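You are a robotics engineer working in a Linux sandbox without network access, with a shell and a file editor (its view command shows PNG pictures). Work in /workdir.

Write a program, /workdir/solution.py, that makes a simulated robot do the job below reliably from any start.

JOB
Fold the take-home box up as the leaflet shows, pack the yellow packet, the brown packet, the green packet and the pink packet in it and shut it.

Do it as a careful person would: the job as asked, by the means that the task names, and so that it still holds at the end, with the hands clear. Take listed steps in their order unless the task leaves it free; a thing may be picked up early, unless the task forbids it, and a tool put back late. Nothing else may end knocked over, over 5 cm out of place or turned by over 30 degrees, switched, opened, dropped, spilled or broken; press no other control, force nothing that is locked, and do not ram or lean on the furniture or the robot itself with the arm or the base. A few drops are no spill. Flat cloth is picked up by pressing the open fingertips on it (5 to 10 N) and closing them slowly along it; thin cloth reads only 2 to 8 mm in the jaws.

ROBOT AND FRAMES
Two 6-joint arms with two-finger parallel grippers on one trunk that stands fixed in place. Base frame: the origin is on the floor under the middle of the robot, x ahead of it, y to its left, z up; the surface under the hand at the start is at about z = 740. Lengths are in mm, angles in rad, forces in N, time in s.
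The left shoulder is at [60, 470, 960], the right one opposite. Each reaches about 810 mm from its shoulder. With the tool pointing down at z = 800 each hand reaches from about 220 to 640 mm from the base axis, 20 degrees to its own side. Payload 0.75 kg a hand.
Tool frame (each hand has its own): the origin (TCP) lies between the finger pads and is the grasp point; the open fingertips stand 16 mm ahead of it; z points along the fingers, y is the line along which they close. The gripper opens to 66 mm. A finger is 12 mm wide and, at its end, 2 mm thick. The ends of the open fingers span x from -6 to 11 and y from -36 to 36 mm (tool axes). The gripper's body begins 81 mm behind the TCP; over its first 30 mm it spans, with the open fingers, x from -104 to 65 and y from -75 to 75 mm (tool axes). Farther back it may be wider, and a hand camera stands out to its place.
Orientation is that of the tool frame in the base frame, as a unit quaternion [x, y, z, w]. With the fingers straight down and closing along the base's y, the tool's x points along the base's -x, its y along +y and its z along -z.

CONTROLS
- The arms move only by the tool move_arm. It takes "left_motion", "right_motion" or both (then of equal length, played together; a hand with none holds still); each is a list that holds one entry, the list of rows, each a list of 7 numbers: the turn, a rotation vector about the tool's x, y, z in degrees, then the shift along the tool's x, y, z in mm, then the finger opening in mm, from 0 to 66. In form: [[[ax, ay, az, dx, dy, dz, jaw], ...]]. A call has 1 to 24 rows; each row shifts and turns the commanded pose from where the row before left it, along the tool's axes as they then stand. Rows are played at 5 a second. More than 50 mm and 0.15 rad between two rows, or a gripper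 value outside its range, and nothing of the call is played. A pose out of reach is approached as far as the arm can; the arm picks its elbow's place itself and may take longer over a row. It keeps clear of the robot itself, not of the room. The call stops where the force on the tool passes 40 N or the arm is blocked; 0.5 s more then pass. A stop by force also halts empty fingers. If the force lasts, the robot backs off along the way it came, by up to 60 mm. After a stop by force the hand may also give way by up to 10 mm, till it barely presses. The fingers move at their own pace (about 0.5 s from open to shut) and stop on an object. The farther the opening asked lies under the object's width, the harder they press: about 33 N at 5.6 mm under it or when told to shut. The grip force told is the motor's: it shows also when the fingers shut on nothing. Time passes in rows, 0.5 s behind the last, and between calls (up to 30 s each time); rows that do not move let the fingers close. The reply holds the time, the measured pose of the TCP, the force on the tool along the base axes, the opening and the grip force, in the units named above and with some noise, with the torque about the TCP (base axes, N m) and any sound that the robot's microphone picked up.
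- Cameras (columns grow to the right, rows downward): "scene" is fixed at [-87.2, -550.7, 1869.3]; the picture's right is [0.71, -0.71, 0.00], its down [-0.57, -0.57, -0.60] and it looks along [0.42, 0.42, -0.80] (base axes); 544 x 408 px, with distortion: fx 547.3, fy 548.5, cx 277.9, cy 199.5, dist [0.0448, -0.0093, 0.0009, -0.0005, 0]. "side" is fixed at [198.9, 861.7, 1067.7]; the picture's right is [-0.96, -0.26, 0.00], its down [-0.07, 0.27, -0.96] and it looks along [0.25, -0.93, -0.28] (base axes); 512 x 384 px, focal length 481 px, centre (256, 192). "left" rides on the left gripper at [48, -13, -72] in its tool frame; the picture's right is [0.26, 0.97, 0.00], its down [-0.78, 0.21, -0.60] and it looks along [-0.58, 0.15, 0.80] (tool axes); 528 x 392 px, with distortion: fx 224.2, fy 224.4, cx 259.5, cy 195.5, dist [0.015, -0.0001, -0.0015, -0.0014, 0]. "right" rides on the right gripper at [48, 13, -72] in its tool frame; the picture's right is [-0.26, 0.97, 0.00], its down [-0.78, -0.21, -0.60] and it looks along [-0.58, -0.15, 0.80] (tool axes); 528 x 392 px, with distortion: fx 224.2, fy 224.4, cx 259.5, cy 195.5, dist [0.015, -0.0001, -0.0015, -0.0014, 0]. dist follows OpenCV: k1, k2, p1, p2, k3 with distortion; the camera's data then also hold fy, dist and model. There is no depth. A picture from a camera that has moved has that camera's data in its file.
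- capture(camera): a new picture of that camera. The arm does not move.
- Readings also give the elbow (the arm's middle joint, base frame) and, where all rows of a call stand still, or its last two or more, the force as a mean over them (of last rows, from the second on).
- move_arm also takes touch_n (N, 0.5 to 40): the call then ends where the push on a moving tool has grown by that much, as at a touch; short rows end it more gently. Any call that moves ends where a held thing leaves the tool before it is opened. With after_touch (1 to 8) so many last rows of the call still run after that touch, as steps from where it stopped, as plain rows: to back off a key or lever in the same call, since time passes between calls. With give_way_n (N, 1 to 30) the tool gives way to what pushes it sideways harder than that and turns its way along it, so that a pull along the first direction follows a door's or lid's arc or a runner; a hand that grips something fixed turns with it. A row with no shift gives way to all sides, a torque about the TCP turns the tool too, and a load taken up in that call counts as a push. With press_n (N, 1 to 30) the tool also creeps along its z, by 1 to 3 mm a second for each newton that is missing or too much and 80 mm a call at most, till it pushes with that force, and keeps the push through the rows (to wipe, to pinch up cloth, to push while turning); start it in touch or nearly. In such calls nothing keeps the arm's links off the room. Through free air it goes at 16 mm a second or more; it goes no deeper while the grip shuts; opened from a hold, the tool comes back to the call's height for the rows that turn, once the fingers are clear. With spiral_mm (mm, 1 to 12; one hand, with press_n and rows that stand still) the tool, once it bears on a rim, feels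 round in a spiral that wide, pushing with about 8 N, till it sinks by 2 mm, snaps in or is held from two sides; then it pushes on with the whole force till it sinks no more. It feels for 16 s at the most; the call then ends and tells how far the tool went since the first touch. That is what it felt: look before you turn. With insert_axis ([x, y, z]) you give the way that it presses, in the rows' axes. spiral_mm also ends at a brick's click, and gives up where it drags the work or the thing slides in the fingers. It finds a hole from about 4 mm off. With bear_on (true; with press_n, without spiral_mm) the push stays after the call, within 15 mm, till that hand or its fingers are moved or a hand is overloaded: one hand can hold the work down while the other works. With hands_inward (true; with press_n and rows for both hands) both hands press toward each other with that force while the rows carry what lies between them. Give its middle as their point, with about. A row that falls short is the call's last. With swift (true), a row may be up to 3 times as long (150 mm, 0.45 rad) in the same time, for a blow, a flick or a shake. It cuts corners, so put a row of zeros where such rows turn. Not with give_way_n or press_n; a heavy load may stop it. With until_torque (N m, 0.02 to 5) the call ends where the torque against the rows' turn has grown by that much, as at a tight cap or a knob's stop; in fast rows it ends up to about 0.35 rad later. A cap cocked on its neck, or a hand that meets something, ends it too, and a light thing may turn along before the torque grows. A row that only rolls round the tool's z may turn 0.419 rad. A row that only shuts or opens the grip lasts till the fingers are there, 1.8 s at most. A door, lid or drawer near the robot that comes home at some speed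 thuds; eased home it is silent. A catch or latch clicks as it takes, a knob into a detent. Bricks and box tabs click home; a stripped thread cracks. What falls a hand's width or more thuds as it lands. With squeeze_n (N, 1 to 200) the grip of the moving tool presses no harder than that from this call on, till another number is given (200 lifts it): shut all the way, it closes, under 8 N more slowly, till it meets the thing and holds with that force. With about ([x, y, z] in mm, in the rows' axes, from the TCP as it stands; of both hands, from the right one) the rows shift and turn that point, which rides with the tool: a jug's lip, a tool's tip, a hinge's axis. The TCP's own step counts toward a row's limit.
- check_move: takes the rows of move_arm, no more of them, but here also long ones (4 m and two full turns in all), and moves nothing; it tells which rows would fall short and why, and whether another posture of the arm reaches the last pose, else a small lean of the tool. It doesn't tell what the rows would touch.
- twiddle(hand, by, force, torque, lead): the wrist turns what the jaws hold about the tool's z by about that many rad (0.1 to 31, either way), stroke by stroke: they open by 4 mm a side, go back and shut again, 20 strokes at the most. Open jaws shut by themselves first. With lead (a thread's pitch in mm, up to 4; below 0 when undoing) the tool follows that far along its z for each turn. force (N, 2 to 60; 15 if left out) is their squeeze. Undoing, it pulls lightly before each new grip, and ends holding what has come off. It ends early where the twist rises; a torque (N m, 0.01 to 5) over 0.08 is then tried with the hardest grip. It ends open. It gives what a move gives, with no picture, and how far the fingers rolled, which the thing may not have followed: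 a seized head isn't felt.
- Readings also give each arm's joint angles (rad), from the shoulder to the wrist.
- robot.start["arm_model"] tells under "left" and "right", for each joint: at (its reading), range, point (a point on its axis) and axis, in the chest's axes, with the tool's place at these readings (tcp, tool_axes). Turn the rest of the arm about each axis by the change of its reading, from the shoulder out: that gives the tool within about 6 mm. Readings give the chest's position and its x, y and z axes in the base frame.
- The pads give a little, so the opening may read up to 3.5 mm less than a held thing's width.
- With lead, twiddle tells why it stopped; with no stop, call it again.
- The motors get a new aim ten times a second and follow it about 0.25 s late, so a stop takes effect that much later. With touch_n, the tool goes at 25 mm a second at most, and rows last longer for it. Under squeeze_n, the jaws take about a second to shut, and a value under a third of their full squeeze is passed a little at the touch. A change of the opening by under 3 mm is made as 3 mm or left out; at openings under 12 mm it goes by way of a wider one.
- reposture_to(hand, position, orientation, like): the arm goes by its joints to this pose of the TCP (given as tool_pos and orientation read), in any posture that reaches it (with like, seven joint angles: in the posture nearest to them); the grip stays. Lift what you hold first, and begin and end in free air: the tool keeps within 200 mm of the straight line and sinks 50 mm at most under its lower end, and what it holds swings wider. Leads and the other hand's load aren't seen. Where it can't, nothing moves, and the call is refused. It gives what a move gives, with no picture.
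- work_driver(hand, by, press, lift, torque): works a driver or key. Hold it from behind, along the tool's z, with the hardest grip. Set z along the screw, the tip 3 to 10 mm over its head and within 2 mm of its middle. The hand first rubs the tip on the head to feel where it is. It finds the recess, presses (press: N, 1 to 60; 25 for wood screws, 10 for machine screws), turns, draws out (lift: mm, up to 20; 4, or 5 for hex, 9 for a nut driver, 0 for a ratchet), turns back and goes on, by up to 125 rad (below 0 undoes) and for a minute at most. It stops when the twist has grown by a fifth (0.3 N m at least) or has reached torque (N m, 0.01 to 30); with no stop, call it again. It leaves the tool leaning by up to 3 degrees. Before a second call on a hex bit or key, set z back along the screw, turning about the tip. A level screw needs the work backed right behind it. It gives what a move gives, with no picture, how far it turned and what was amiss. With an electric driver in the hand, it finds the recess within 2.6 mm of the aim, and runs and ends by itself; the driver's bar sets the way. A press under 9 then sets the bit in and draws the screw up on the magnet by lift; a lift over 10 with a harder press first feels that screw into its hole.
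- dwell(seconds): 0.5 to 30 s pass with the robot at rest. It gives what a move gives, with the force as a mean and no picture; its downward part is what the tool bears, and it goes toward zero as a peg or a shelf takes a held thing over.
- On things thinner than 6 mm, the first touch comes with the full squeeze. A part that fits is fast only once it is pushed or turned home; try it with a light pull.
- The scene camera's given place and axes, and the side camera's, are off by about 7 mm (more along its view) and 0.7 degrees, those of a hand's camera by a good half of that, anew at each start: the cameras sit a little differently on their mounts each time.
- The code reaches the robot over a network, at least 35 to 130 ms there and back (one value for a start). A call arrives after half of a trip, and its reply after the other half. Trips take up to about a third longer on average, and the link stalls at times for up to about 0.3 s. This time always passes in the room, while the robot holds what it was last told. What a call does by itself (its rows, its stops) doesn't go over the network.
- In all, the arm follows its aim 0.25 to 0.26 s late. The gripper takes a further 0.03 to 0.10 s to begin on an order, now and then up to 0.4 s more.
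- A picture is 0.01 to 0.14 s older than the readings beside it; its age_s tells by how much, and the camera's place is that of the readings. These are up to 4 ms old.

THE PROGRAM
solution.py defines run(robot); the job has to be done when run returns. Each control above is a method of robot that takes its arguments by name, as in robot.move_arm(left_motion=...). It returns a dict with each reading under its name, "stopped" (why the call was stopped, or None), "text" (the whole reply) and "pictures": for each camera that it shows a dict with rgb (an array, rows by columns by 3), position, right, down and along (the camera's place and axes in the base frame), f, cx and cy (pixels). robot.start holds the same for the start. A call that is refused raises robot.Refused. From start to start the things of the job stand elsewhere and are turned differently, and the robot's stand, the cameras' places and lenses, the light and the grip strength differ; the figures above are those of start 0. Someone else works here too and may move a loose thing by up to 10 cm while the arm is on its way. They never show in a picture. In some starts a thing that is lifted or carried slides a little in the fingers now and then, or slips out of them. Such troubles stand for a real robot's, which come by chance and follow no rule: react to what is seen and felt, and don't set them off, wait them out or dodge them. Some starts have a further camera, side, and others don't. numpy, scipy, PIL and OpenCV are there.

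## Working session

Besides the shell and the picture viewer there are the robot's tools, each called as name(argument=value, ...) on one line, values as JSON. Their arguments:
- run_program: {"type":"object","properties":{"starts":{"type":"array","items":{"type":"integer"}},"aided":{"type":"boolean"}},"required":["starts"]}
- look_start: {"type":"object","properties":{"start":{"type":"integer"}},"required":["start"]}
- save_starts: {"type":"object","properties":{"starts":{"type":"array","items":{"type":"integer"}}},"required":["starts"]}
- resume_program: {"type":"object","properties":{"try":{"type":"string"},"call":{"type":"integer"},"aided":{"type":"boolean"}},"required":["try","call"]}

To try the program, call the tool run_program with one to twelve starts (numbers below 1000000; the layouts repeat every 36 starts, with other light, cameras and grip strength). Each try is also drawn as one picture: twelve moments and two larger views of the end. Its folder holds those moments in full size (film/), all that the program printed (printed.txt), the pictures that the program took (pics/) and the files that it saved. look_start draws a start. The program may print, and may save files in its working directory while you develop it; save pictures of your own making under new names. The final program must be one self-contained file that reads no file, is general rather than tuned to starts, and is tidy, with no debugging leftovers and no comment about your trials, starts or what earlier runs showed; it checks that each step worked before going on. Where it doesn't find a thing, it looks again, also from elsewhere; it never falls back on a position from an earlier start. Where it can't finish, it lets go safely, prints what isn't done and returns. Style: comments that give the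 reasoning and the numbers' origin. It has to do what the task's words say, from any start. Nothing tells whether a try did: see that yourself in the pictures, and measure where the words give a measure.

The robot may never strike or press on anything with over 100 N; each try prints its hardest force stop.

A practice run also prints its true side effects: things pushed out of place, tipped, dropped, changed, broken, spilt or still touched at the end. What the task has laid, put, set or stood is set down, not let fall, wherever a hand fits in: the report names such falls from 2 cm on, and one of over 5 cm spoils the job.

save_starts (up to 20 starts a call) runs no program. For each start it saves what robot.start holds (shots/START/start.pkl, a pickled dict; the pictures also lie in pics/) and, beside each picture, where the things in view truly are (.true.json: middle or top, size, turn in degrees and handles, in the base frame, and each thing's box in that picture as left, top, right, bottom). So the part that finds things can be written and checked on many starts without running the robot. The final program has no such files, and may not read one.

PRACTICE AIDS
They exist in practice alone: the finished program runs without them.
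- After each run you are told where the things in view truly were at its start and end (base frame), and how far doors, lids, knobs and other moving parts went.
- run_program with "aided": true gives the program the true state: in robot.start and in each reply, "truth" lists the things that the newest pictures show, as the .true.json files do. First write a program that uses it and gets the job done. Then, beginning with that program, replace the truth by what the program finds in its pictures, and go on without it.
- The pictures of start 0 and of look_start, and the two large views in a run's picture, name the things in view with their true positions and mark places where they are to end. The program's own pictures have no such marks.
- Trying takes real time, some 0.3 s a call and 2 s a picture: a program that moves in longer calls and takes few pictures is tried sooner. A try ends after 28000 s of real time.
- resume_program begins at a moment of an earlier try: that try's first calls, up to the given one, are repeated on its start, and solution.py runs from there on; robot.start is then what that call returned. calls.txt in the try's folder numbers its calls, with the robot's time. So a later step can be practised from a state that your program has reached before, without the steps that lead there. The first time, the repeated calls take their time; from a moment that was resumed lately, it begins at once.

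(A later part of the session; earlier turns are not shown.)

View /workdir/runs/110_start7285/film.png

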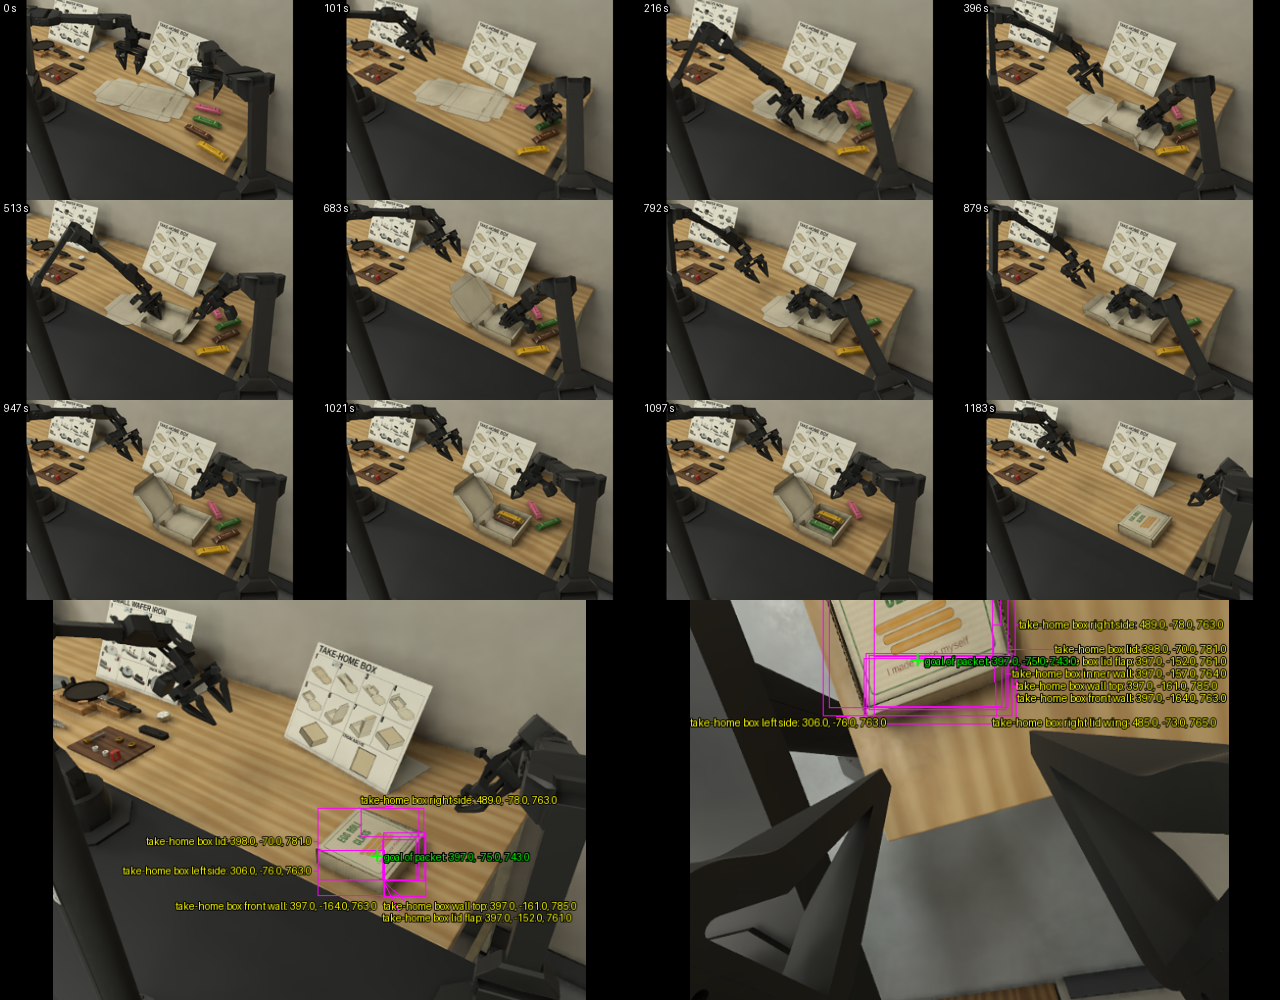

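run_program(starts=[7275,7279,7280,7284,7287,7290,7291,7293,7294,7296,7299,7302])

```text
start 7275: the program ran to its end; ended at 1065 s after 614 calls; force stops 0; side effects: none; picture: runs/111_start7275/film.png
truly, at the start (base frame, mm): take-home box middle [365.0, 58.0, 742.0], turned -2.0 degrees; packet middle [273.0, -216.0, 752.0], turned -79.0 degrees; take-home box inside top [365.0, 60.0, 743.0], turned -2.0 degrees; packet middle [385.0, -184.0, 752.0], turned -80.0 degrees; packet middle [472.0, -220.0, 752.0], turned -82.0 degrees; packet middle [602.0, -143.0, 752.0], turned 8.0 degrees; take-home box front wall middle [361.0, -50.0, 742.0], turned to -0.0 degrees (shut 90.0, open 0.0); take-home box left side middle [252.0, 63.0, 742.0], turned to -0.0 degrees (shut 90.0, open 0.0); take-home box wall top middle [360.0, -75.0, 742.0], turned to 0.0 degrees (shut 90.0, open 0.0); take-home box right side middle [478.0, 54.0, 742.0], turned to -0.0 degrees (shut 90.0, open 0.0); take-home box back wall middle [369.0, 166.0, 742.0], turned to -0.1 degrees (shut 90.0, open 0.0); take-home box inner wall middle [359.0, -99.0, 742.0], turned to 0.0 degrees (shut 90.0, open 0.0); take-home box left front ear middle [248.0, -48.0, 742.0], turned to -0.0 degrees (shut 90.0, open 0.0); take-home box right front ear middle [474.0, -56.0, 742.0], turned to -0.0 degrees (shut 90.0, open 0.0); take-home box left back ear middle [256.0, 170.0, 742.0], turned to 0.0 degrees (shut 90.0, open 0.0); take-home box right back ear middle [482.0, 161.0, 742.0], turned to 0.0 degrees (shut 90.0, open 0.0)
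truly, at the end (base frame, mm): take-home box middle [381.0, -82.0, 741.0], turned -1.0 degrees; packet middle [440.0, -81.0, 755.0], turned -92.0 degrees; take-home box inside top [381.0, -81.0, 743.0], turned -1.0 degrees; packet middle [401.0, -80.0, 755.0], turned -91.0 degrees; packet middle [366.0, -76.0, 755.0], turned 88.0 degrees; packet middle [326.0, -76.0, 755.0], turned -91.0 degrees; take-home box wall top middle [380.0, -166.0, 785.0], turned to 88.3 degrees (shut 90.0, open 0.0); take-home box front wall middle [380.0, -169.0, 763.0], turned to 89.3 degrees (shut 90.0, open 0.0); take-home box inner wall middle [380.0, -162.0, 764.0], turned to 90.8 degrees (shut 90.0, open 0.0); take-home box right front ear middle [444.0, -167.0, 763.0], turned to 89.5 degrees (shut 90.0, open 0.0); take-home box lid flap middle [380.0, -158.0, 761.0], turned to 84.4 degrees (shut 90.0, open 0.0); take-home box left front ear middle [315.0, -165.0, 763.0], turned to 89.5 degrees (shut 90.0, open 0.0); take-home box lid middle [381.0, -75.0, 781.0], turned to 95.1 degrees (shut 90.0, open 0.0); take-home box right side middle [473.0, -84.0, 763.0], turned to 89.9 degrees (shut 90.0, open 0.0); take-home box right lid wing middle [466.0, -79.0, 765.0], turned to 95.9 degrees (shut 90.0, open 0.0); take-home box left side middle [289.0, -81.0, 763.0], turned to 89.7 degrees (shut 90.0, open 0.0)
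truly, parts that move: take-home box front wall turns from 90 (shut) to 0 (open) degrees: -0 at the start, -0 to 90.8 on the way, 89.3 at the end; take-home box left side turns from 90 (shut) to 0 (open) degrees: -0 at the start, -0 to 158.9 on the way, 89.7 at the end; take-home box wall top turns from 90 (shut) to 0 (open) degrees: 0 at the start, 0 to 98.3 on the way, 88.3 at the end; take-home box right side turns from 90 (shut) to 0 (open) degrees: -0 at the start, -0 to 160.4 on the way, 89.9 at the end; take-home box back wall turns from 90 (shut) to 0 (open) degrees: -0.1 at the start, -0.6 to 90.6 on the way, 87.2 at the end; take-home box inner wall turns from 90 (shut) to 0 (open) degrees: 0 at the start, 0 to 109 on the way, 90.8 at the end; take-home box left front ear turns from 90 (shut) to 0 (open) degrees: -0 at the start, -72.7 to 149.3 on the way, 89.5 at the end; take-home box right front ear turns from 90 (shut) to 0 (open) degrees: -0 at the start, -77.4 to 148.9 on the way, 89.5 at the end
The box is folded, packed and shut.

start 7279: the program ran to its end; ended at 1054 s after 612 calls; force stops 0; side effects: none; picture: runs/111_start7279/film.png
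truly, at the start (base frame, mm): take-home box middle [417.0, 167.0, 742.0], turned -12.0 degrees; packet middle [335.0, -136.0, 752.0], turned -76.0 degrees; take-home box inside top [418.0, 169.0, 743.0], turned -12.0 degrees; packet middle [462.0, -149.0, 752.0], turned 65.0 degrees; packet middle [558.0, -37.0, 752.0], turned 87.0 degrees; packet middle [603.0, -203.0, 752.0], turned 3.0 degrees; take-home box inner wall middle [385.0, 13.0, 742.0], turned to 0.0 degrees (shut 90.0, open 0.0); take-home box wall top middle [390.0, 37.0, 742.0], turned to 0.0 degrees (shut 90.0, open 0.0); take-home box front wall middle [395.0, 61.0, 742.0], turned to -0.0 degrees (shut 90.0, open 0.0); take-home box left front ear middle [284.0, 83.0, 742.0], turned to -0.0 degrees (shut 90.0, open 0.0); take-home box right front ear middle [505.0, 36.0, 742.0], turned to -0.0 degrees (shut 90.0, open 0.0); take-home box left side middle [307.0, 191.0, 742.0], turned to -0.0 degrees (shut 90.0, open 0.0); take-home box left back ear middle [329.0, 296.0, 742.0], turned to 0.0 degrees (shut 90.0, open 0.0); take-home box back wall middle [440.0, 273.0, 742.0], turned to -0.1 degrees (shut 90.0, open 0.0); take-home box right side middle [528.0, 144.0, 742.0], turned to -0.0 degrees (shut 90.0, open 0.0); take-home box left lid wing middle [360.0, 398.0, 741.0], turned to 0.0 degrees (shut 90.0, open 0.0)
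truly, at the end (base frame, mm): take-home box middle [402.0, -84.0, 741.0], turned 2.0 degrees; packet middle [463.0, -75.0, 755.0], turned -89.0 degrees; take-home box inside top [401.0, -82.0, 743.0], turned 2.0 degrees; packet middle [423.0, -77.0, 755.0], turned 92.0 degrees; packet middle [384.0, -78.0, 755.0], turned -89.0 degrees; packet middle [346.0, -84.0, 755.0], turned -89.0 degrees; take-home box wall top middle [404.0, -167.0, 785.0], turned to 83.6 degrees (shut 90.0, open 0.0); take-home box front wall middle [404.0, -171.0, 763.0], turned to 89.4 degrees (shut 90.0, open 0.0); take-home box inner wall middle [404.0, -164.0, 764.0], turned to 95.5 degrees (shut 90.0, open 0.0); take-home box lid flap middle [404.0, -159.0, 761.0], turned to 84.4 degrees (shut 90.0, open 0.0); take-home box right front ear middle [469.0, -165.0, 763.0], turned to 89.5 degrees (shut 90.0, open 0.0); take-home box left front ear middle [340.0, -169.0, 763.0], turned to 89.5 degrees (shut 90.0, open 0.0); take-home box lid middle [401.0, -77.0, 781.0], turned to 95.1 degrees (shut 90.0, open 0.0); take-home box right side middle [493.0, -81.0, 763.0], turned to 89.6 degrees (shut 90.0, open 0.0); take-home box right lid wing middle [488.0, -76.0, 765.0], turned to 91.2 degrees (shut 90.0, open 0.0); take-home box left side middle [310.0, -87.0, 763.0], turned to 89.7 degrees (shut 90.0, open 0.0)
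truly, parts that move: take-home box inner wall turns from 90 (shut) to 0 (open) degrees: 0 at the start, 0 to 109.6 on the way, 95.5 at the end; take-home box wall top turns from 90 (shut) to 0 (open) degrees: 0 at the start, 0 to 98.2 on the way, 83.6 at the end; take-home box front wall turns from 90 (shut) to 0 (open) degrees: -0 at the start, -0.1 to 90.6 on the way, 89.4 at the end; take-home box left front ear turns from 90 (shut) to 0 (open) degrees: -0 at the start, -75.4 to 149.6 on the way, 89.5 at the end; take-home box right front ear turns from 90 (shut) to 0 (open) degrees: -0 at the start, -78.2 to 151.3 on the way, 89.5 at the end; take-home box left side turns from 90 (shut) to 0 (open) degrees: -0 at the start, -0 to 159.8 on the way, 89.7 at the end; take-home box left back ear turns from 90 (shut) to 0 (open) degrees: 0 at the start, -75.4 to 150.7 on the way, 89.3 at the end; take-home box back wall turns from 90 (shut) to 0 (open) degrees: -0.1 at the start, -0.6 to 90.6 on the way, 87.2 at the end
The box is folded, packed and shut.

start 7280: the program ran to its end; ended at 1024 s after 607 calls; force stops 1, the hardest at 40 N; side effects: none; picture: runs/111_start7280/film.png
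truly, at the start (base frame, mm): take-home box middle [418.0, 69.0, 742.0], turned 12.0 degrees; packet middle [299.0, -254.0, 752.0], turned -105.0 degrees; take-home box inside top [418.0, 70.0, 743.0], turned 12.0 degrees; packet middle [386.0, -222.0, 752.0], turned -79.0 degrees; packet middle [566.0, -208.0, 752.0], turned -90.0 degrees; packet middle [484.0, -195.0, 752.0], turned -105.0 degrees; take-home box left side middle [308.0, 45.0, 742.0], turned to -0.0 degrees (shut 90.0, open 0.0); take-home box left front ear middle [331.0, -63.0, 742.0], turned to -0.0 degrees (shut 90.0, open 0.0); take-home box front wall middle [441.0, -37.0, 742.0], turned to -0.0 degrees (shut 90.0, open 0.0); take-home box left back ear middle [285.0, 150.0, 742.0], turned to 0.0 degrees (shut 90.0, open 0.0); take-home box wall top middle [447.0, -61.0, 742.0], turned to 0.0 degrees (shut 90.0, open 0.0); take-home box back wall middle [396.0, 175.0, 742.0], turned to -0.1 degrees (shut 90.0, open 0.0); take-home box inner wall middle [452.0, -85.0, 742.0], turned to 0.0 degrees (shut 90.0, open 0.0); take-home box right side middle [529.0, 93.0, 742.0], turned to -0.0 degrees (shut 90.0, open 0.0); take-home box right front ear middle [552.0, -15.0, 742.0], turned to -0.0 degrees (shut 90.0, open 0.0); take-home box right back ear middle [506.0, 198.0, 742.0], turned to 0.0 degrees (shut 90.0, open 0.0)
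truly, at the end (base frame, mm): take-home box middle [386.0, -87.0, 741.0], turned -1.0 degrees; packet middle [442.0, -87.0, 755.0], turned -91.0 degrees; take-home box inside top [386.0, -85.0, 743.0], turned -1.0 degrees; packet middle [406.0, -81.0, 755.0], turned -90.0 degrees; packet middle [367.0, -85.0, 755.0], turned -91.0 degrees; packet middle [329.0, -82.0, 755.0], turned -91.0 degrees; take-home box wall top middle [385.0, -171.0, 785.0], turned to 88.4 degrees (shut 90.0, open 0.0); take-home box front wall middle [385.0, -174.0, 763.0], turned to 89.3 degrees (shut 90.0, open 0.0); take-home box inner wall middle [385.0, -167.0, 764.0], turned to 90.6 degrees (shut 90.0, open 0.0); take-home box right front ear middle [449.0, -171.0, 763.0], turned to 89.5 degrees (shut 90.0, open 0.0); take-home box lid flap middle [385.0, -162.0, 761.0], turned to 84.4 degrees (shut 90.0, open 0.0); take-home box left front ear middle [320.0, -170.0, 763.0], turned to 89.5 degrees (shut 90.0, open 0.0); take-home box lid middle [386.0, -80.0, 781.0], turned to 95.1 degrees (shut 90.0, open 0.0); take-home box right side middle [477.0, -88.0, 763.0], turned to 89.6 degrees (shut 90.0, open 0.0); take-home box right lid wing middle [472.0, -83.0, 765.0], turned to 91.6 degrees (shut 90.0, open 0.0); take-home box left side middle [294.0, -86.0, 763.0], turned to 89.6 degrees (shut 90.0, open 0.0)
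truly, parts that move: take-home box left side turns from 90 (shut) to 0 (open) degrees: -0 at the start, -0 to 159.3 on the way, 89.6 at the end; take-home box left front ear turns from 90 (shut) to 0 (open) degrees: -0 at the start, -73.9 to 150.3 on the way, 89.5 at the end; take-home box front wall turns from 90 (shut) to 0 (open) degrees: -0 at the start, -0 to 90.6 on the way, 89.3 at the end; take-home box left back ear turns from 90 (shut) to 0 (open) degrees: 0 at the start, -73.8 to 150.3 on the way, 89.4 at the end; take-home box wall top turns from 90 (shut) to 0 (open) degrees: 0 at the start, 0 to 98.4 on the way, 88.4 at the end; take-home box back wall turns from 90 (shut) to 0 (open) degrees: -0.1 at the start, -1.1 to 90.6 on the way, 87.2 at the end; take-home box inner wall turns from 90 (shut) to 0 (open) degrees: 0 at the start, -0.1 to 110.2 on the way, 90.6 at the end; take-home box right side turns from 90 (shut) to 0 (open) degrees: -0 at the start, -0 to 161.2 on the way, 89.6 at the end
Trouble when trying to stand the back wall up: stopped in row 3 (right hand): the force on the tool passed its limit at 40 N (the readings are from after the stop); the commanded pose is now the measured one
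The box is folded, packed and shut.

start 7284: the program ran to its end; ended at 1091 s after 619 calls; force stops 0; side effects: none; picture: runs/111_start7284/film.png
truly, at the start (base frame, mm): take-home box middle [405.0, 101.0, 742.0], turned -4.0 degrees; packet middle [300.0, -185.0, 752.0], turned -100.0 degrees; take-home box inside top [405.0, 103.0, 743.0], turned -4.0 degrees; packet middle [456.0, -198.0, 752.0], turned 90.0 degrees; packet middle [550.0, -82.0, 752.0], turned 70.0 degrees; packet middle [643.0, -242.0, 752.0], turned -49.0 degrees; take-home box left side middle [292.0, 108.0, 742.0], turned to -0.0 degrees (shut 90.0, open 0.0); take-home box left back ear middle [299.0, 216.0, 742.0], turned to 0.0 degrees (shut 90.0, open 0.0); take-home box left front ear middle [285.0, -2.0, 742.0], turned to -0.0 degrees (shut 90.0, open 0.0); take-home box back wall middle [412.0, 209.0, 742.0], turned to -0.1 degrees (shut 90.0, open 0.0); take-home box front wall middle [398.0, -7.0, 742.0], turned to -0.0 degrees (shut 90.0, open 0.0); take-home box wall top middle [397.0, -32.0, 742.0], turned to 0.0 degrees (shut 90.0, open 0.0); take-home box inner wall middle [395.0, -56.0, 742.0], turned to 0.0 degrees (shut 90.0, open 0.0); take-home box right side middle [518.0, 94.0, 742.0], turned to -0.0 degrees (shut 90.0, open 0.0); take-home box right back ear middle [524.0, 202.0, 742.0], turned to 0.0 degrees (shut 90.0, open 0.0); take-home box left lid wing middle [315.0, 321.0, 741.0], turned to 0.0 degrees (shut 90.0, open 0.0)
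truly, at the end (base frame, mm): take-home box middle [383.0, -85.0, 741.0], turned 1.0 degrees; packet middle [440.0, -79.0, 755.0], turned -91.0 degrees; take-home box inside top [383.0, -83.0, 743.0], turned 1.0 degrees; packet middle [403.0, -82.0, 755.0], turned 91.0 degrees; packet middle [364.0, -87.0, 755.0], turned 90.0 degrees; packet middle [326.0, -72.0, 755.0], turned -89.0 degrees; take-home box wall top middle [384.0, -168.0, 785.0], turned to 89.5 degrees (shut 90.0, open 0.0); take-home box front wall middle [384.0, -172.0, 763.0], turned to 89.3 degrees (shut 90.0, open 0.0); take-home box inner wall middle [384.0, -164.0, 763.0], turned to 89.6 degrees (shut 90.0, open 0.0); take-home box right front ear middle [448.0, -167.0, 763.0], turned to 89.5 degrees (shut 90.0, open 0.0); take-home box lid flap middle [384.0, -160.0, 761.0], turned to 84.4 degrees (shut 90.0, open 0.0); take-home box left front ear middle [319.0, -169.0, 763.0], turned to 89.5 degrees (shut 90.0, open 0.0); take-home box lid middle [382.0, -78.0, 781.0], turned to 95.1 degrees (shut 90.0, open 0.0); take-home box right side middle [474.0, -83.0, 763.0], turned to 90.1 degrees (shut 90.0, open 0.0); take-home box right lid wing middle [470.0, -79.0, 765.0], turned to 89.8 degrees (shut 90.0, open 0.0); take-home box left side middle [291.0, -86.0, 763.0], turned to 89.6 degrees (shut 90.0, open 0.0)
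truly, parts that move: take-home box left side turns from 90 (shut) to 0 (open) degrees: -0 at the start, -0 to 158.8 on the way, 89.6 at the end; take-home box left back ear turns from 90 (shut) to 0 (open) degrees: 0 at the start, -72.1 to 150.5 on the way, 89.3 at the end; take-home box left front ear turns from 90 (shut) to 0 (open) degrees: -0 at the start, -72.2 to 150.4 on the way, 89.5 at the end; take-home box back wall turns from 90 (shut) to 0 (open) degrees: -0.1 at the start, -0.5 to 90.6 on the way, 87.2 at the end; take-home box front wall turns from 90 (shut) to 0 (open) degrees: -0 at the start, -0.1 to 90.6 on the way, 89.3 at the end; take-home box wall top turns from 90 (shut) to 0 (open) degrees: 0 at the start, 0 to 98.1 on the way, 89.5 at the end; take-home box inner wall turns from 90 (shut) to 0 (open) degrees: 0 at the start, 0 to 108.5 on the way, 89.6 at the end; take-home box right side turns from 90 (shut) to 0 (open) degrees: -0 at the start, -0 to 160.9 on the way, 90.1 at the end
The box is folded, packed and shut.

start 7287: the program ran to its end; ended at 1134 s after 666 calls; force stops 0; side effects: none; picture: runs/111_start7287/film.png
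truly, at the start (base frame, mm): take-home box middle [430.0, 148.0, 741.0], turned 25.0 degrees; packet middle [326.0, -170.0, 752.0], turned -70.0 degrees; take-home box inside top [429.0, 150.0, 743.0], turned 25.0 degrees; packet middle [419.0, -155.0, 752.0], turned -78.0 degrees; packet middle [560.0, -88.0, 752.0], turned -9.0 degrees; packet middle [572.0, -169.0, 752.0], turned -10.0 degrees; take-home box left side middle [327.0, 101.0, 741.0], turned to 0.0 degrees (shut 90.0, open 0.0); take-home box left front ear middle [374.0, 1.0, 741.0], turned to -0.0 degrees (shut 90.0, open 0.0); take-home box left back ear middle [282.0, 198.0, 741.0], turned to 0.0 degrees (shut 90.0, open 0.0); take-home box front wall middle [475.0, 50.0, 741.0], turned to -0.0 degrees (shut 90.0, open 0.0); take-home box back wall middle [384.0, 246.0, 741.0], turned to -0.0 degrees (shut 90.0, open 0.0); take-home box wall top middle [486.0, 27.0, 741.0], turned to -0.0 degrees (shut 90.0, open 0.0); take-home box inner wall middle [496.0, 5.0, 741.0], turned to 0.0 degrees (shut 90.0, open 0.0); take-home box left lid wing middle [246.0, 299.0, 741.0], turned to 0.0 degrees (shut 90.0, open 0.0); take-home box right side middle [532.0, 196.0, 741.0], turned to 0.0 degrees (shut 90.0, open 0.0); take-home box lid middle [341.0, 340.0, 741.0], turned to 0.0 degrees (shut 90.0, open 0.0)
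truly, at the end (base frame, mm): take-home box middle [398.0, -79.0, 741.0], turned 0.0 degrees; packet middle [455.0, -76.0, 755.0], turned 89.0 degrees; take-home box inside top [398.0, -77.0, 743.0], turned 0.0 degrees; packet middle [422.0, -75.0, 755.0], turned -89.0 degrees; packet middle [381.0, -76.0, 755.0], turned 89.0 degrees; packet middle [342.0, -75.0, 755.0], turned -91.0 degrees; take-home box wall top middle [397.0, -163.0, 785.0], turned to 89.2 degrees (shut 90.0, open 0.0); take-home box front wall middle [397.0, -166.0, 763.0], turned to 89.3 degrees (shut 90.0, open 0.0); take-home box inner wall middle [397.0, -159.0, 763.0], turned to 90.0 degrees (shut 90.0, open 0.0); take-home box lid flap middle [397.0, -154.0, 761.0], turned to 84.2 degrees (shut 90.0, open 0.0); take-home box right front ear middle [462.0, -163.0, 763.0], turned to 89.5 degrees (shut 90.0, open 0.0); take-home box left front ear middle [333.0, -162.0, 763.0], turned to 89.5 degrees (shut 90.0, open 0.0); take-home box lid middle [398.0, -72.0, 781.0], turned to 95.1 degrees (shut 90.0, open 0.0); take-home box right side middle [489.0, -80.0, 763.0], turned to 89.6 degrees (shut 90.0, open 0.0); take-home box right lid wing middle [485.0, -75.0, 765.0], turned to 87.9 degrees (shut 90.0, open 0.0); take-home box left side middle [306.0, -78.0, 763.0], turned to 89.6 degrees (shut 90.0, open 0.0)
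truly, parts that move: take-home box left side turns from 90 (shut) to 0 (open) degrees: 0 at the start, 0 to 158.2 on the way, 89.6 at the end; take-home box left front ear turns from 90 (shut) to 0 (open) degrees: -0 at the start, -70.3 to 149.4 on the way, 89.5 at the end; take-home box left back ear turns from 90 (shut) to 0 (open) degrees: 0 at the start, -70.2 to 150.1 on the way, 89.3 at the end; take-home box front wall turns from 90 (shut) to 0 (open) degrees: -0 at the start, -0 to 90.6 on the way, 89.3 at the end; take-home box back wall turns from 90 (shut) to 0 (open) degrees: -0 at the start, -1 to 90.6 on the way, 87.2 at the end; take-home box wall top turns from 90 (shut) to 0 (open) degrees: -0 at the start, -0 to 98.1 on the way, 89.2 at the end; take-home box inner wall turns from 90 (shut) to 0 (open) degrees: 0 at the start, 0 to 109.6 on the way, 90 at the end; take-home box left lid wing turns from 90 (shut) to 0 (open) degrees: 0 at the start, 0 to 155.5 on the way, 87.8 at the end
The box is folded, packed and shut.

start 7290: the program ran to its end; ended at 975 s after 567 calls; force stops 0; side effects: none; picture: runs/111_start7290/film.png
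truly, at the start (base frame, mm): take-home box middle [384.0, -4.0, 741.0], turned -4.0 degrees; packet middle [295.0, -275.0, 752.0], turned -87.0 degrees; take-home box inside top [384.0, -2.0, 743.0], turned -4.0 degrees; packet middle [611.0, -213.0, 752.0], turned 65.0 degrees; packet middle [407.0, -200.0, 754.0], turned 147.0 degrees; packet middle [518.0, -262.0, 752.0], turned -101.0 degrees; take-home box left side middle [271.0, 5.0, 741.0], turned to 0.0 degrees (shut 90.0, open 0.0); take-home box back wall middle [392.0, 104.0, 741.0], turned to 0.0 degrees (shut 90.0, open 0.0); take-home box left back ear middle [279.0, 112.0, 741.0], turned to 0.0 degrees (shut 90.0, open 0.0); take-home box front wall middle [376.0, -112.0, 741.0], turned to -0.0 degrees (shut 90.0, open 0.0); take-home box right side middle [497.0, -13.0, 741.0], turned to 0.0 degrees (shut 90.0, open 0.0); take-home box left front ear middle [263.0, -105.0, 741.0], turned to -0.0 degrees (shut 90.0, open 0.0); take-home box wall top middle [374.0, -137.0, 741.0], turned to -0.0 degrees (shut 90.0, open 0.0); take-home box right back ear middle [504.0, 95.0, 741.0], turned to 0.0 degrees (shut 90.0, open 0.0); take-home box inner wall middle [372.0, -161.0, 741.0], turned to -0.0 degrees (shut 90.0, open 0.0); take-home box lid middle [400.0, 207.0, 741.0], turned to 0.0 degrees (shut 90.0, open 0.0)
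truly, at the end (base frame, mm): take-home box middle [380.0, -80.0, 741.0], turned 0.0 degrees; packet middle [441.0, -79.0, 755.0], turned -89.0 degrees; take-home box inside top [380.0, -78.0, 743.0], turned 0.0 degrees; packet middle [402.0, -74.0, 755.0], turned 90.0 degrees; packet middle [363.0, -79.0, 755.0], turned 90.0 degrees; packet middle [322.0, -79.0, 755.0], turned -90.0 degrees; take-home box wall top middle [380.0, -164.0, 784.0], turned to 91.0 degrees (shut 90.0, open 0.0); take-home box front wall middle [380.0, -167.0, 763.0], turned to 89.3 degrees (shut 90.0, open 0.0); take-home box right front ear middle [445.0, -163.0, 763.0], turned to 89.5 degrees (shut 90.0, open 0.0); take-home box inner wall middle [380.0, -160.0, 763.0], turned to 88.1 degrees (shut 90.0, open 0.0); take-home box lid flap middle [380.0, -155.0, 761.0], turned to 84.4 degrees (shut 90.0, open 0.0); take-home box left front ear middle [316.0, -164.0, 763.0], turned to 89.5 degrees (shut 90.0, open 0.0); take-home box lid middle [380.0, -73.0, 781.0], turned to 95.1 degrees (shut 90.0, open 0.0); take-home box right side middle [471.0, -80.0, 763.0], turned to 90.1 degrees (shut 90.0, open 0.0); take-home box right lid wing middle [466.0, -75.0, 765.0], turned to 92.0 degrees (shut 90.0, open 0.0); take-home box left side middle [288.0, -80.0, 763.0], turned to 89.6 degrees (shut 90.0, open 0.0)
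truly, parts that move: take-home box left side turns from 90 (shut) to 0 (open) degrees: 0 at the start, 0 to 157.9 on the way, 89.6 at the end; take-home box back wall turns from 90 (shut) to 0 (open) degrees: 0 at the start, -0.8 to 90.6 on the way, 87.2 at the end; take-home box left back ear turns from 90 (shut) to 0 (open) degrees: 0 at the start, -69.2 to 149.7 on the way, 89.3 at the end; take-home box front wall turns from 90 (shut) to 0 (open) degrees: -0 at the start, -0 to 90.7 on the way, 89.3 at the end; take-home box right side turns from 90 (shut) to 0 (open) degrees: 0 at the start, 0 to 160.7 on the way, 90.1 at the end; take-home box left front ear turns from 90 (shut) to 0 (open) degrees: -0 at the start, -69.2 to 150.1 on the way, 89.5 at the end; take-home box wall top turns from 90 (shut) to 0 (open) degrees: -0 at the start, -0 to 98.2 on the way, 91 at the end; take-home box right back ear turns from 90 (shut) to 0 (open) degrees: 0 at the start, -78.3 to 150.1 on the way, 89.4 at the end
The box is folded, packed and shut.

start 7291: the program ran to its end; ended at 1016 s after 596 calls; force stops 0; side effects: none; picture: runs/111_start7291/film.png
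truly, at the start (base frame, mm): take-home box middle [405.0, 61.0, 742.0], turned 6.0 degrees; packet middle [414.0, -310.0, 752.0], turned -65.0 degrees; take-home box inside top [405.0, 62.0, 743.0], turned 6.0 degrees; packet middle [279.0, -321.0, 752.0], turned -93.0 degrees; packet middle [328.0, -194.0, 752.0], turned -174.0 degrees; packet middle [535.0, -212.0, 752.0], turned -46.0 degrees; take-home box left front ear middle [305.0, -62.0, 742.0], turned to -0.0 degrees (shut 90.0, open 0.0); take-home box left side middle [292.0, 48.0, 742.0], turned to -0.0 degrees (shut 90.0, open 0.0); take-home box front wall middle [417.0, -47.0, 742.0], turned to -0.0 degrees (shut 90.0, open 0.0); take-home box wall top middle [420.0, -72.0, 742.0], turned to 0.0 degrees (shut 90.0, open 0.0); take-home box inner wall middle [422.0, -96.0, 742.0], turned to 0.0 degrees (shut 90.0, open 0.0); take-home box left back ear middle [281.0, 155.0, 742.0], turned to 0.0 degrees (shut 90.0, open 0.0); take-home box back wall middle [393.0, 168.0, 742.0], turned to -0.1 degrees (shut 90.0, open 0.0); take-home box right front ear middle [529.0, -36.0, 742.0], turned to -0.0 degrees (shut 90.0, open 0.0); take-home box right side middle [517.0, 73.0, 742.0], turned to -0.0 degrees (shut 90.0, open 0.0); take-home box left lid wing middle [278.0, 262.0, 741.0], turned to 0.0 degrees (shut 90.0, open 0.0)
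truly, at the end (base frame, mm): take-home box middle [391.0, -87.0, 741.0], turned 0.0 degrees; packet middle [449.0, -84.0, 755.0], turned -90.0 degrees; take-home box inside top [391.0, -86.0, 743.0], turned 0.0 degrees; packet middle [410.0, -84.0, 755.0], turned -90.0 degrees; packet middle [373.0, -83.0, 755.0], turned 89.0 degrees; packet middle [334.0, -83.0, 755.0], turned -89.0 degrees; take-home box wall top middle [391.0, -171.0, 785.0], turned to 89.2 degrees (shut 90.0, open 0.0); take-home box front wall middle [391.0, -174.0, 763.0], turned to 89.3 degrees (shut 90.0, open 0.0); take-home box inner wall middle [391.0, -167.0, 763.0], turned to 90.0 degrees (shut 90.0, open 0.0); take-home box right front ear middle [455.0, -171.0, 763.0], turned to 89.6 degrees (shut 90.0, open 0.0); take-home box lid flap middle [391.0, -163.0, 761.0], turned to 84.3 degrees (shut 90.0, open 0.0); take-home box left front ear middle [327.0, -171.0, 763.0], turned to 89.5 degrees (shut 90.0, open 0.0); take-home box lid middle [391.0, -80.0, 781.0], turned to 95.1 degrees (shut 90.0, open 0.0); take-home box right side middle [482.0, -87.0, 763.0], turned to 90.8 degrees (shut 90.0, open 0.0); take-home box right lid wing middle [478.0, -83.0, 765.0], turned to 91.2 degrees (shut 90.0, open 0.0); take-home box left side middle [299.0, -87.0, 763.0], turned to 89.7 degrees (shut 90.0, open 0.0)
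truly, parts that move: take-home box left front ear turns from 90 (shut) to 0 (open) degrees: -0 at the start, -73 to 150.1 on the way, 89.5 at the end; take-home box left side turns from 90 (shut) to 0 (open) degrees: -0 at the start, -0 to 159.1 on the way, 89.7 at the end; take-home box front wall turns from 90 (shut) to 0 (open) degrees: -0 at the start, -0 to 90.6 on the way, 89.3 at the end; take-home box wall top turns from 90 (shut) to 0 (open) degrees: 0 at the start, 0 to 98.4 on the way, 89.2 at the end; take-home box inner wall turns from 90 (shut) to 0 (open) degrees: 0 at the start, -0.1 to 110.3 on the way, 90 at the end; take-home box left back ear turns from 90 (shut) to 0 (open) degrees: 0 at the start, -72.9 to 150.8 on the way, 89.3 at the end; take-home box back wall turns from 90 (shut) to 0 (open) degrees: -0.1 at the start, -1 to 90.6 on the way, 87.2 at the end; take-home box right front ear turns from 90 (shut) to 0 (open) degrees: -0 at the start, -77.4 to 148.8 on the way, 89.6 at the end
The box is folded, packed and shut.

start 7293: the program ran to its end; ended at 1067 s after 639 calls; force stops 0; side effects: none; picture: runs/111_start7293/film.png
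truly, at the start (base frame, mm): take-home box middle [380.0, 170.0, 742.0], turned 8.0 degrees; packet middle [290.0, -170.0, 752.0], turned -111.0 degrees; take-home box inside top [380.0, 172.0, 743.0], turned 8.0 degrees; packet middle [380.0, -223.0, 752.0], turned -77.0 degrees; packet middle [475.0, -117.0, 752.0], turned -94.0 degrees; packet middle [584.0, -160.0, 752.0], turned 111.0 degrees; take-home box back wall middle [364.0, 277.0, 742.0], turned to -0.1 degrees (shut 90.0, open 0.0); take-home box left side middle [268.0, 154.0, 742.0], turned to -0.0 degrees (shut 90.0, open 0.0); take-home box right side middle [492.0, 187.0, 742.0], turned to -0.0 degrees (shut 90.0, open 0.0); take-home box front wall middle [396.0, 63.0, 742.0], turned to -0.0 degrees (shut 90.0, open 0.0); take-home box wall top middle [400.0, 39.0, 742.0], turned to 0.0 degrees (shut 90.0, open 0.0); take-home box left back ear middle [253.0, 260.0, 742.0], turned to 0.0 degrees (shut 90.0, open 0.0); take-home box right back ear middle [476.0, 293.0, 742.0], turned to 0.0 degrees (shut 90.0, open 0.0); take-home box left front ear middle [285.0, 45.0, 742.0], turned to -0.0 degrees (shut 90.0, open 0.0); take-home box right front ear middle [508.0, 78.0, 742.0], turned to -0.0 degrees (shut 90.0, open 0.0); take-home box inner wall middle [403.0, 14.0, 742.0], turned to 0.0 degrees (shut 90.0, open 0.0)
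truly, at the end (base frame, mm): take-home box middle [376.0, -85.0, 741.0], turned 2.0 degrees; packet middle [435.0, -71.0, 755.0], turned -91.0 degrees; take-home box inside top [376.0, -84.0, 743.0], turned 2.0 degrees; packet middle [397.0, -78.0, 755.0], turned -87.0 degrees; packet middle [363.0, -79.0, 755.0], turned 94.0 degrees; packet middle [321.0, -83.0, 755.0], turned 97.0 degrees; take-home box wall top middle [380.0, -169.0, 785.0], turned to 90.3 degrees (shut 90.0, open 0.0); take-home box front wall middle [380.0, -172.0, 763.0], turned to 89.4 degrees (shut 90.0, open 0.0); take-home box inner wall middle [380.0, -166.0, 763.0], turned to 90.3 degrees (shut 90.0, open 0.0); take-home box right front ear middle [444.0, -166.0, 763.0], turned to 89.5 degrees (shut 90.0, open 0.0); take-home box lid flap middle [379.0, -161.0, 761.0], turned to 82.6 degrees (shut 90.0, open 0.0); take-home box left front ear middle [315.0, -172.0, 763.0], turned to 89.5 degrees (shut 90.0, open 0.0); take-home box lid middle [376.0, -78.0, 781.0], turned to 95.1 degrees (shut 90.0, open 0.0); take-home box right side middle [468.0, -82.0, 763.0], turned to 89.7 degrees (shut 90.0, open 0.0); take-home box right lid wing middle [463.0, -77.0, 765.0], turned to 90.1 degrees (shut 90.0, open 0.0); take-home box left side middle [285.0, -89.0, 763.0], turned to 89.6 degrees (shut 90.0, open 0.0)
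truly, parts that move: take-home box back wall turns from 90 (shut) to 0 (open) degrees: -0.1 at the start, -0.5 to 90.6 on the way, 87.2 at the end; take-home box left side turns from 90 (shut) to 0 (open) degrees: -0 at the start, -0 to 158.3 on the way, 89.6 at the end; take-home box right side turns from 90 (shut) to 0 (open) degrees: -0 at the start, -0 to 160.8 on the way, 89.7 at the end; take-home box front wall turns from 90 (shut) to 0 (open) degrees: -0 at the start, -0.1 to 90.7 on the way, 89.4 at the end; take-home box wall top turns from 90 (shut) to 0 (open) degrees: 0 at the start, 0 to 98.4 on the way, 90.3 at the end; take-home box left back ear turns from 90 (shut) to 0 (open) degrees: 0 at the start, -70.6 to 149.6 on the way, 89.3 at the end; take-home box right back ear turns from 90 (shut) to 0 (open) degrees: 0 at the start, -78.4 to 149.7 on the way, 89.3 at the end; take-home box left front ear turns from 90 (shut) to 0 (open) degrees: -0 at the start, -70.7 to 149.6 on the way, 89.5 at the end
The box is folded, packed and shut.

start 7294: the program ran to its end; ended at 1045 s after 603 calls; force stops 0; side effects: none; picture: runs/111_start7294/film.png
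truly, at the start (base frame, mm): take-home box middle [427.0, 50.0, 741.0], turned -12.0 degrees; packet middle [309.0, -151.0, 754.0], turned 92.0 degrees; take-home box inside top [427.0, 52.0, 743.0], turned -12.0 degrees; packet middle [400.0, -266.0, 752.0], turned -73.0 degrees; packet middle [606.0, -234.0, 752.0], turned 103.0 degrees; packet middle [506.0, -240.0, 752.0], turned 74.0 degrees; take-home box left side middle [316.0, 75.0, 741.0], turned to 0.0 degrees (shut 90.0, open 0.0); take-home box left back ear middle [340.0, 180.0, 741.0], turned to 0.0 degrees (shut 90.0, open 0.0); take-home box left front ear middle [293.0, -33.0, 741.0], turned to 0.0 degrees (shut 90.0, open 0.0); take-home box back wall middle [450.0, 156.0, 741.0], turned to -0.0 degrees (shut 90.0, open 0.0); take-home box front wall middle [404.0, -55.0, 741.0], turned to -0.0 degrees (shut 90.0, open 0.0); take-home box inner wall middle [393.0, -104.0, 741.0], turned to -0.0 degrees (shut 90.0, open 0.0); take-home box wall top middle [398.0, -80.0, 741.0], turned to -0.0 degrees (shut 90.0, open 0.0); take-home box right side middle [537.0, 26.0, 741.0], turned to -0.0 degrees (shut 90.0, open 0.0); take-home box left lid wing middle [372.0, 282.0, 741.0], turned to 0.0 degrees (shut 90.0, open 0.0); take-home box lid middle [472.0, 257.0, 741.0], turned to 0.0 degrees (shut 90.0, open 0.0)
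truly, at the end (base frame, mm): take-home box middle [400.0, -84.0, 741.0], turned 0.0 degrees; packet middle [456.0, -82.0, 755.0], turned 90.0 degrees; take-home box inside top [400.0, -83.0, 743.0], turned 0.0 degrees; packet middle [419.0, -83.0, 755.0], turned -91.0 degrees; packet middle [380.0, -82.0, 755.0], turned 89.0 degrees; packet middle [343.0, -83.0, 755.0], turned 89.0 degrees; take-home box wall top middle [399.0, -168.0, 784.0], turned to 90.9 degrees (shut 90.0, open 0.0); take-home box front wall middle [399.0, -171.0, 763.0], turned to 89.3 degrees (shut 90.0, open 0.0); take-home box inner wall middle [399.0, -164.0, 763.0], turned to 88.3 degrees (shut 90.0, open 0.0); take-home box right front ear middle [464.0, -168.0, 763.0], turned to 89.5 degrees (shut 90.0, open 0.0); take-home box lid flap middle [399.0, -160.0, 761.0], turned to 84.3 degrees (shut 90.0, open 0.0); take-home box left front ear middle [335.0, -168.0, 763.0], turned to 89.5 degrees (shut 90.0, open 0.0); take-home box lid middle [400.0, -77.0, 781.0], turned to 95.1 degrees (shut 90.0, open 0.0); take-home box right side middle [491.0, -85.0, 763.0], turned to 89.7 degrees (shut 90.0, open 0.0); take-home box right lid wing middle [486.0, -80.0, 765.0], turned to 92.3 degrees (shut 90.0, open 0.0); take-home box left side middle [308.0, -84.0, 763.0], turned to 89.8 degrees (shut 90.0, open 0.0)
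truly, parts that move: take-home box left side turns from 90 (shut) to 0 (open) degrees: 0 at the start, 0 to 158.7 on the way, 89.8 at the end; take-home box left back ear turns from 90 (shut) to 0 (open) degrees: 0 at the start, -71.8 to 150.6 on the way, 89.3 at the end; take-home box left front ear turns from 90 (shut) to 0 (open) degrees: 0 at the start, -71.8 to 149.6 on the way, 89.5 at the end; take-home box back wall turns from 90 (shut) to 0 (open) degrees: -0 at the start, -0.6 to 90.6 on the way, 87.2 at the end; take-home box front wall turns from 90 (shut) to 0 (open) degrees: -0 at the start, -0 to 90.6 on the way, 89.3 at the end; take-home box inner wall turns from 90 (shut) to 0 (open) degrees: -0 at the start, -0 to 110.2 on the way, 88.3 at the end; take-home box wall top turns from 90 (shut) to 0 (open) degrees: -0 at the start, -0 to 98 on the way, 90.9 at the end; take-home box right side turns from 90 (shut) to 0 (open) degrees: -0 at the start, -0 to 160.8 on the way, 89.7 at the end
The box is folded, packed and shut.

start 7296: the program ran to its end; ended at 1206 s after 712 calls; force stops 0; side effects: none; picture: runs/111_start7296/film.png
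truly, at the start (base frame, mm): take-home box middle [459.0, 153.0, 742.0], turned 19.0 degrees; packet middle [425.0, -81.0, 752.0], turned 4.0 degrees; take-home box inside top [459.0, 155.0, 743.0], turned 19.0 degrees; packet middle [415.0, -190.0, 752.0], turned -81.0 degrees; packet middle [535.0, -141.0, 752.0], turned 81.0 degrees; packet middle [676.0, -177.0, 752.0], turned 91.0 degrees; take-home box left side middle [352.0, 117.0, 742.0], turned to -0.0 degrees (shut 90.0, open 0.0); take-home box left front ear middle [388.0, 13.0, 742.0], turned to -0.0 degrees (shut 90.0, open 0.0); take-home box left back ear middle [318.0, 219.0, 742.0], turned to 0.0 degrees (shut 90.0, open 0.0); take-home box front wall middle [494.0, 51.0, 742.0], turned to -0.0 degrees (shut 90.0, open 0.0); take-home box back wall middle [424.0, 256.0, 742.0], turned to -0.1 degrees (shut 90.0, open 0.0); take-home box wall top middle [502.0, 27.0, 742.0], turned to 0.0 degrees (shut 90.0, open 0.0); take-home box inner wall middle [510.0, 4.0, 742.0], turned to 0.0 degrees (shut 90.0, open 0.0); take-home box right side middle [566.0, 190.0, 742.0], turned to -0.0 degrees (shut 90.0, open 0.0); take-home box right front ear middle [602.0, 85.0, 742.0], turned to -0.0 degrees (shut 90.0, open 0.0); take-home box right back ear middle [531.0, 292.0, 742.0], turned to 0.0 degrees (shut 90.0, open 0.0)
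truly, at the end (base frame, mm): take-home box middle [378.0, -77.0, 741.0], turned -1.0 degrees; packet middle [437.0, -76.0, 755.0], turned -91.0 degrees; take-home box inside top [378.0, -75.0, 743.0], turned -1.0 degrees; packet middle [400.0, -71.0, 755.0], turned 88.0 degrees; packet middle [361.0, -71.0, 755.0], turned 90.0 degrees; packet middle [323.0, -74.0, 755.0], turned 90.0 degrees; take-home box wall top middle [377.0, -161.0, 785.0], turned to 89.4 degrees (shut 90.0, open 0.0); take-home box front wall middle [377.0, -164.0, 763.0], turned to 89.3 degrees (shut 90.0, open 0.0); take-home box right front ear middle [442.0, -162.0, 763.0], turned to 89.5 degrees (shut 90.0, open 0.0); take-home box inner wall middle [377.0, -157.0, 763.0], turned to 89.7 degrees (shut 90.0, open 0.0); take-home box lid flap middle [377.0, -152.0, 761.0], turned to 84.5 degrees (shut 90.0, open 0.0); take-home box left front ear middle [313.0, -160.0, 763.0], turned to 89.5 degrees (shut 90.0, open 0.0); take-home box lid middle [379.0, -70.0, 781.0], turned to 95.1 degrees (shut 90.0, open 0.0); take-home box right side middle [470.0, -79.0, 763.0], turned to 89.6 degrees (shut 90.0, open 0.0); take-home box right lid wing middle [465.0, -74.0, 765.0], turned to 92.3 degrees (shut 90.0, open 0.0); take-home box left side middle [287.0, -76.0, 763.0], turned to 89.6 degrees (shut 90.0, open 0.0)
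truly, parts that move: take-home box left side turns from 90 (shut) to 0 (open) degrees: -0 at the start, -0.8 to 159.4 on the way, 89.6 at the end; take-home box left front ear turns from 90 (shut) to 0 (open) degrees: -0 at the start, -74 to 149.4 on the way, 89.5 at the end; take-home box left back ear turns from 90 (shut) to 0 (open) degrees: 0 at the start, -73.9 to 150.4 on the way, 89.3 at the end; take-home box front wall turns from 90 (shut) to 0 (open) degrees: -0 at the start, -0 to 90.7 on the way, 89.3 at the end; take-home box back wall turns from 90 (shut) to 0 (open) degrees: -0.1 at the start, -1.1 to 90.6 on the way, 87.2 at the end; take-home box wall top turns from 90 (shut) to 0 (open) degrees: 0 at the start, 0 to 98.2 on the way, 89.4 at the end; take-home box inner wall turns from 90 (shut) to 0 (open) degrees: 0 at the start, 0 to 109 on the way, 89.7 at the end; take-home box right side turns from 90 (shut) to 0 (open) degrees: -0 at the start, -0 to 161 on the way, 89.6 at the end
The box is folded, packed and shut.

start 7299: the program ran to its end; ended at 1204 s after 693 calls; force stops 0; side effects: none; picture: runs/111_start7299/film.png
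truly, at the start (base frame, mm): take-home box middle [489.0, 206.0, 741.0], turned 20.0 degrees; packet middle [340.0, -56.0, 752.0], turned -127.0 degrees; take-home box inside top [489.0, 207.0, 743.0], turned 20.0 degrees; packet middle [432.0, -177.0, 752.0], turned -83.0 degrees; packet middle [520.0, -98.0, 752.0], turned -85.0 degrees; packet middle [640.0, -99.0, 752.0], turned -164.0 degrees; take-home box left side middle [383.0, 166.0, 741.0], turned to 0.0 degrees (shut 90.0, open 0.0); take-home box left front ear middle [422.0, 63.0, 741.0], turned to -0.0 degrees (shut 90.0, open 0.0); take-home box left back ear middle [346.0, 267.0, 741.0], turned to 0.0 degrees (shut 90.0, open 0.0); take-home box front wall middle [527.0, 104.0, 741.0], turned to -0.0 degrees (shut 90.0, open 0.0); take-home box back wall middle [452.0, 307.0, 741.0], turned to -0.0 degrees (shut 90.0, open 0.0); take-home box wall top middle [536.0, 81.0, 741.0], turned to -0.0 degrees (shut 90.0, open 0.0); take-home box left lid wing middle [318.0, 371.0, 741.0], turned to 0.0 degrees (shut 90.0, open 0.0); take-home box inner wall middle [544.0, 58.0, 741.0], turned to 0.0 degrees (shut 90.0, open 0.0); take-home box lid middle [416.0, 404.0, 741.0], turned to 0.0 degrees (shut 90.0, open 0.0); take-home box right side middle [596.0, 245.0, 741.0], turned to 0.0 degrees (shut 90.0, open 0.0)
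truly, at the end (base frame, mm): take-home box middle [393.0, -82.0, 741.0], turned -1.0 degrees; packet middle [450.0, -74.0, 755.0], turned 89.0 degrees; take-home box inside top [393.0, -80.0, 743.0], turned -1.0 degrees; packet middle [417.0, -77.0, 755.0], turned 88.0 degrees; packet middle [377.0, -80.0, 755.0], turned 90.0 degrees; packet middle [336.0, -79.0, 755.0], turned -90.0 degrees; take-home box wall top middle [392.0, -166.0, 785.0], turned to 87.9 degrees (shut 90.0, open 0.0); take-home box front wall middle [392.0, -169.0, 763.0], turned to 89.3 degrees (shut 90.0, open 0.0); take-home box inner wall middle [392.0, -162.0, 764.0], turned to 91.1 degrees (shut 90.0, open 0.0); take-home box right front ear middle [456.0, -166.0, 763.0], turned to 89.6 degrees (shut 90.0, open 0.0); take-home box lid flap middle [392.0, -157.0, 761.0], turned to 84.4 degrees (shut 90.0, open 0.0); take-home box left front ear middle [327.0, -165.0, 763.0], turned to 89.5 degrees (shut 90.0, open 0.0); take-home box lid middle [393.0, -75.0, 781.0], turned to 95.1 degrees (shut 90.0, open 0.0); take-home box right side middle [484.0, -83.0, 763.0], turned to 90.4 degrees (shut 90.0, open 0.0); take-home box right lid wing middle [479.0, -78.0, 765.0], turned to 91.1 degrees (shut 90.0, open 0.0); take-home box left side middle [301.0, -81.0, 763.0], turned to 89.8 degrees (shut 90.0, open 0.0)
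truly, parts that move: take-home box left side turns from 90 (shut) to 0 (open) degrees: 0 at the start, 0 to 158.3 on the way, 89.8 at the end; take-home box left front ear turns from 90 (shut) to 0 (open) degrees: -0 at the start, -70.8 to 149.3 on the way, 89.5 at the end; take-home box left back ear turns from 90 (shut) to 0 (open) degrees: 0 at the start, -70.7 to 150.4 on the way, 89.3 at the end; take-home box front wall turns from 90 (shut) to 0 (open) degrees: -0 at the start, -0.1 to 90.9 on the way, 89.3 at the end; take-home box back wall turns from 90 (shut) to 0 (open) degrees: -0 at the start, -1.2 to 90.6 on the way, 87.2 at the end; take-home box wall top turns from 90 (shut) to 0 (open) degrees: -0 at the start, -0 to 98.4 on the way, 87.9 at the end; take-home box left lid wing turns from 90 (shut) to 0 (open) degrees: 0 at the start, 0 to 158.3 on the way, 88.3 at the end; take-home box inner wall turns from 90 (shut) to 0 (open) degrees: 0 at the start, 0 to 108.7 on the way, 91.1 at the end
The box is folded, packed and shut.

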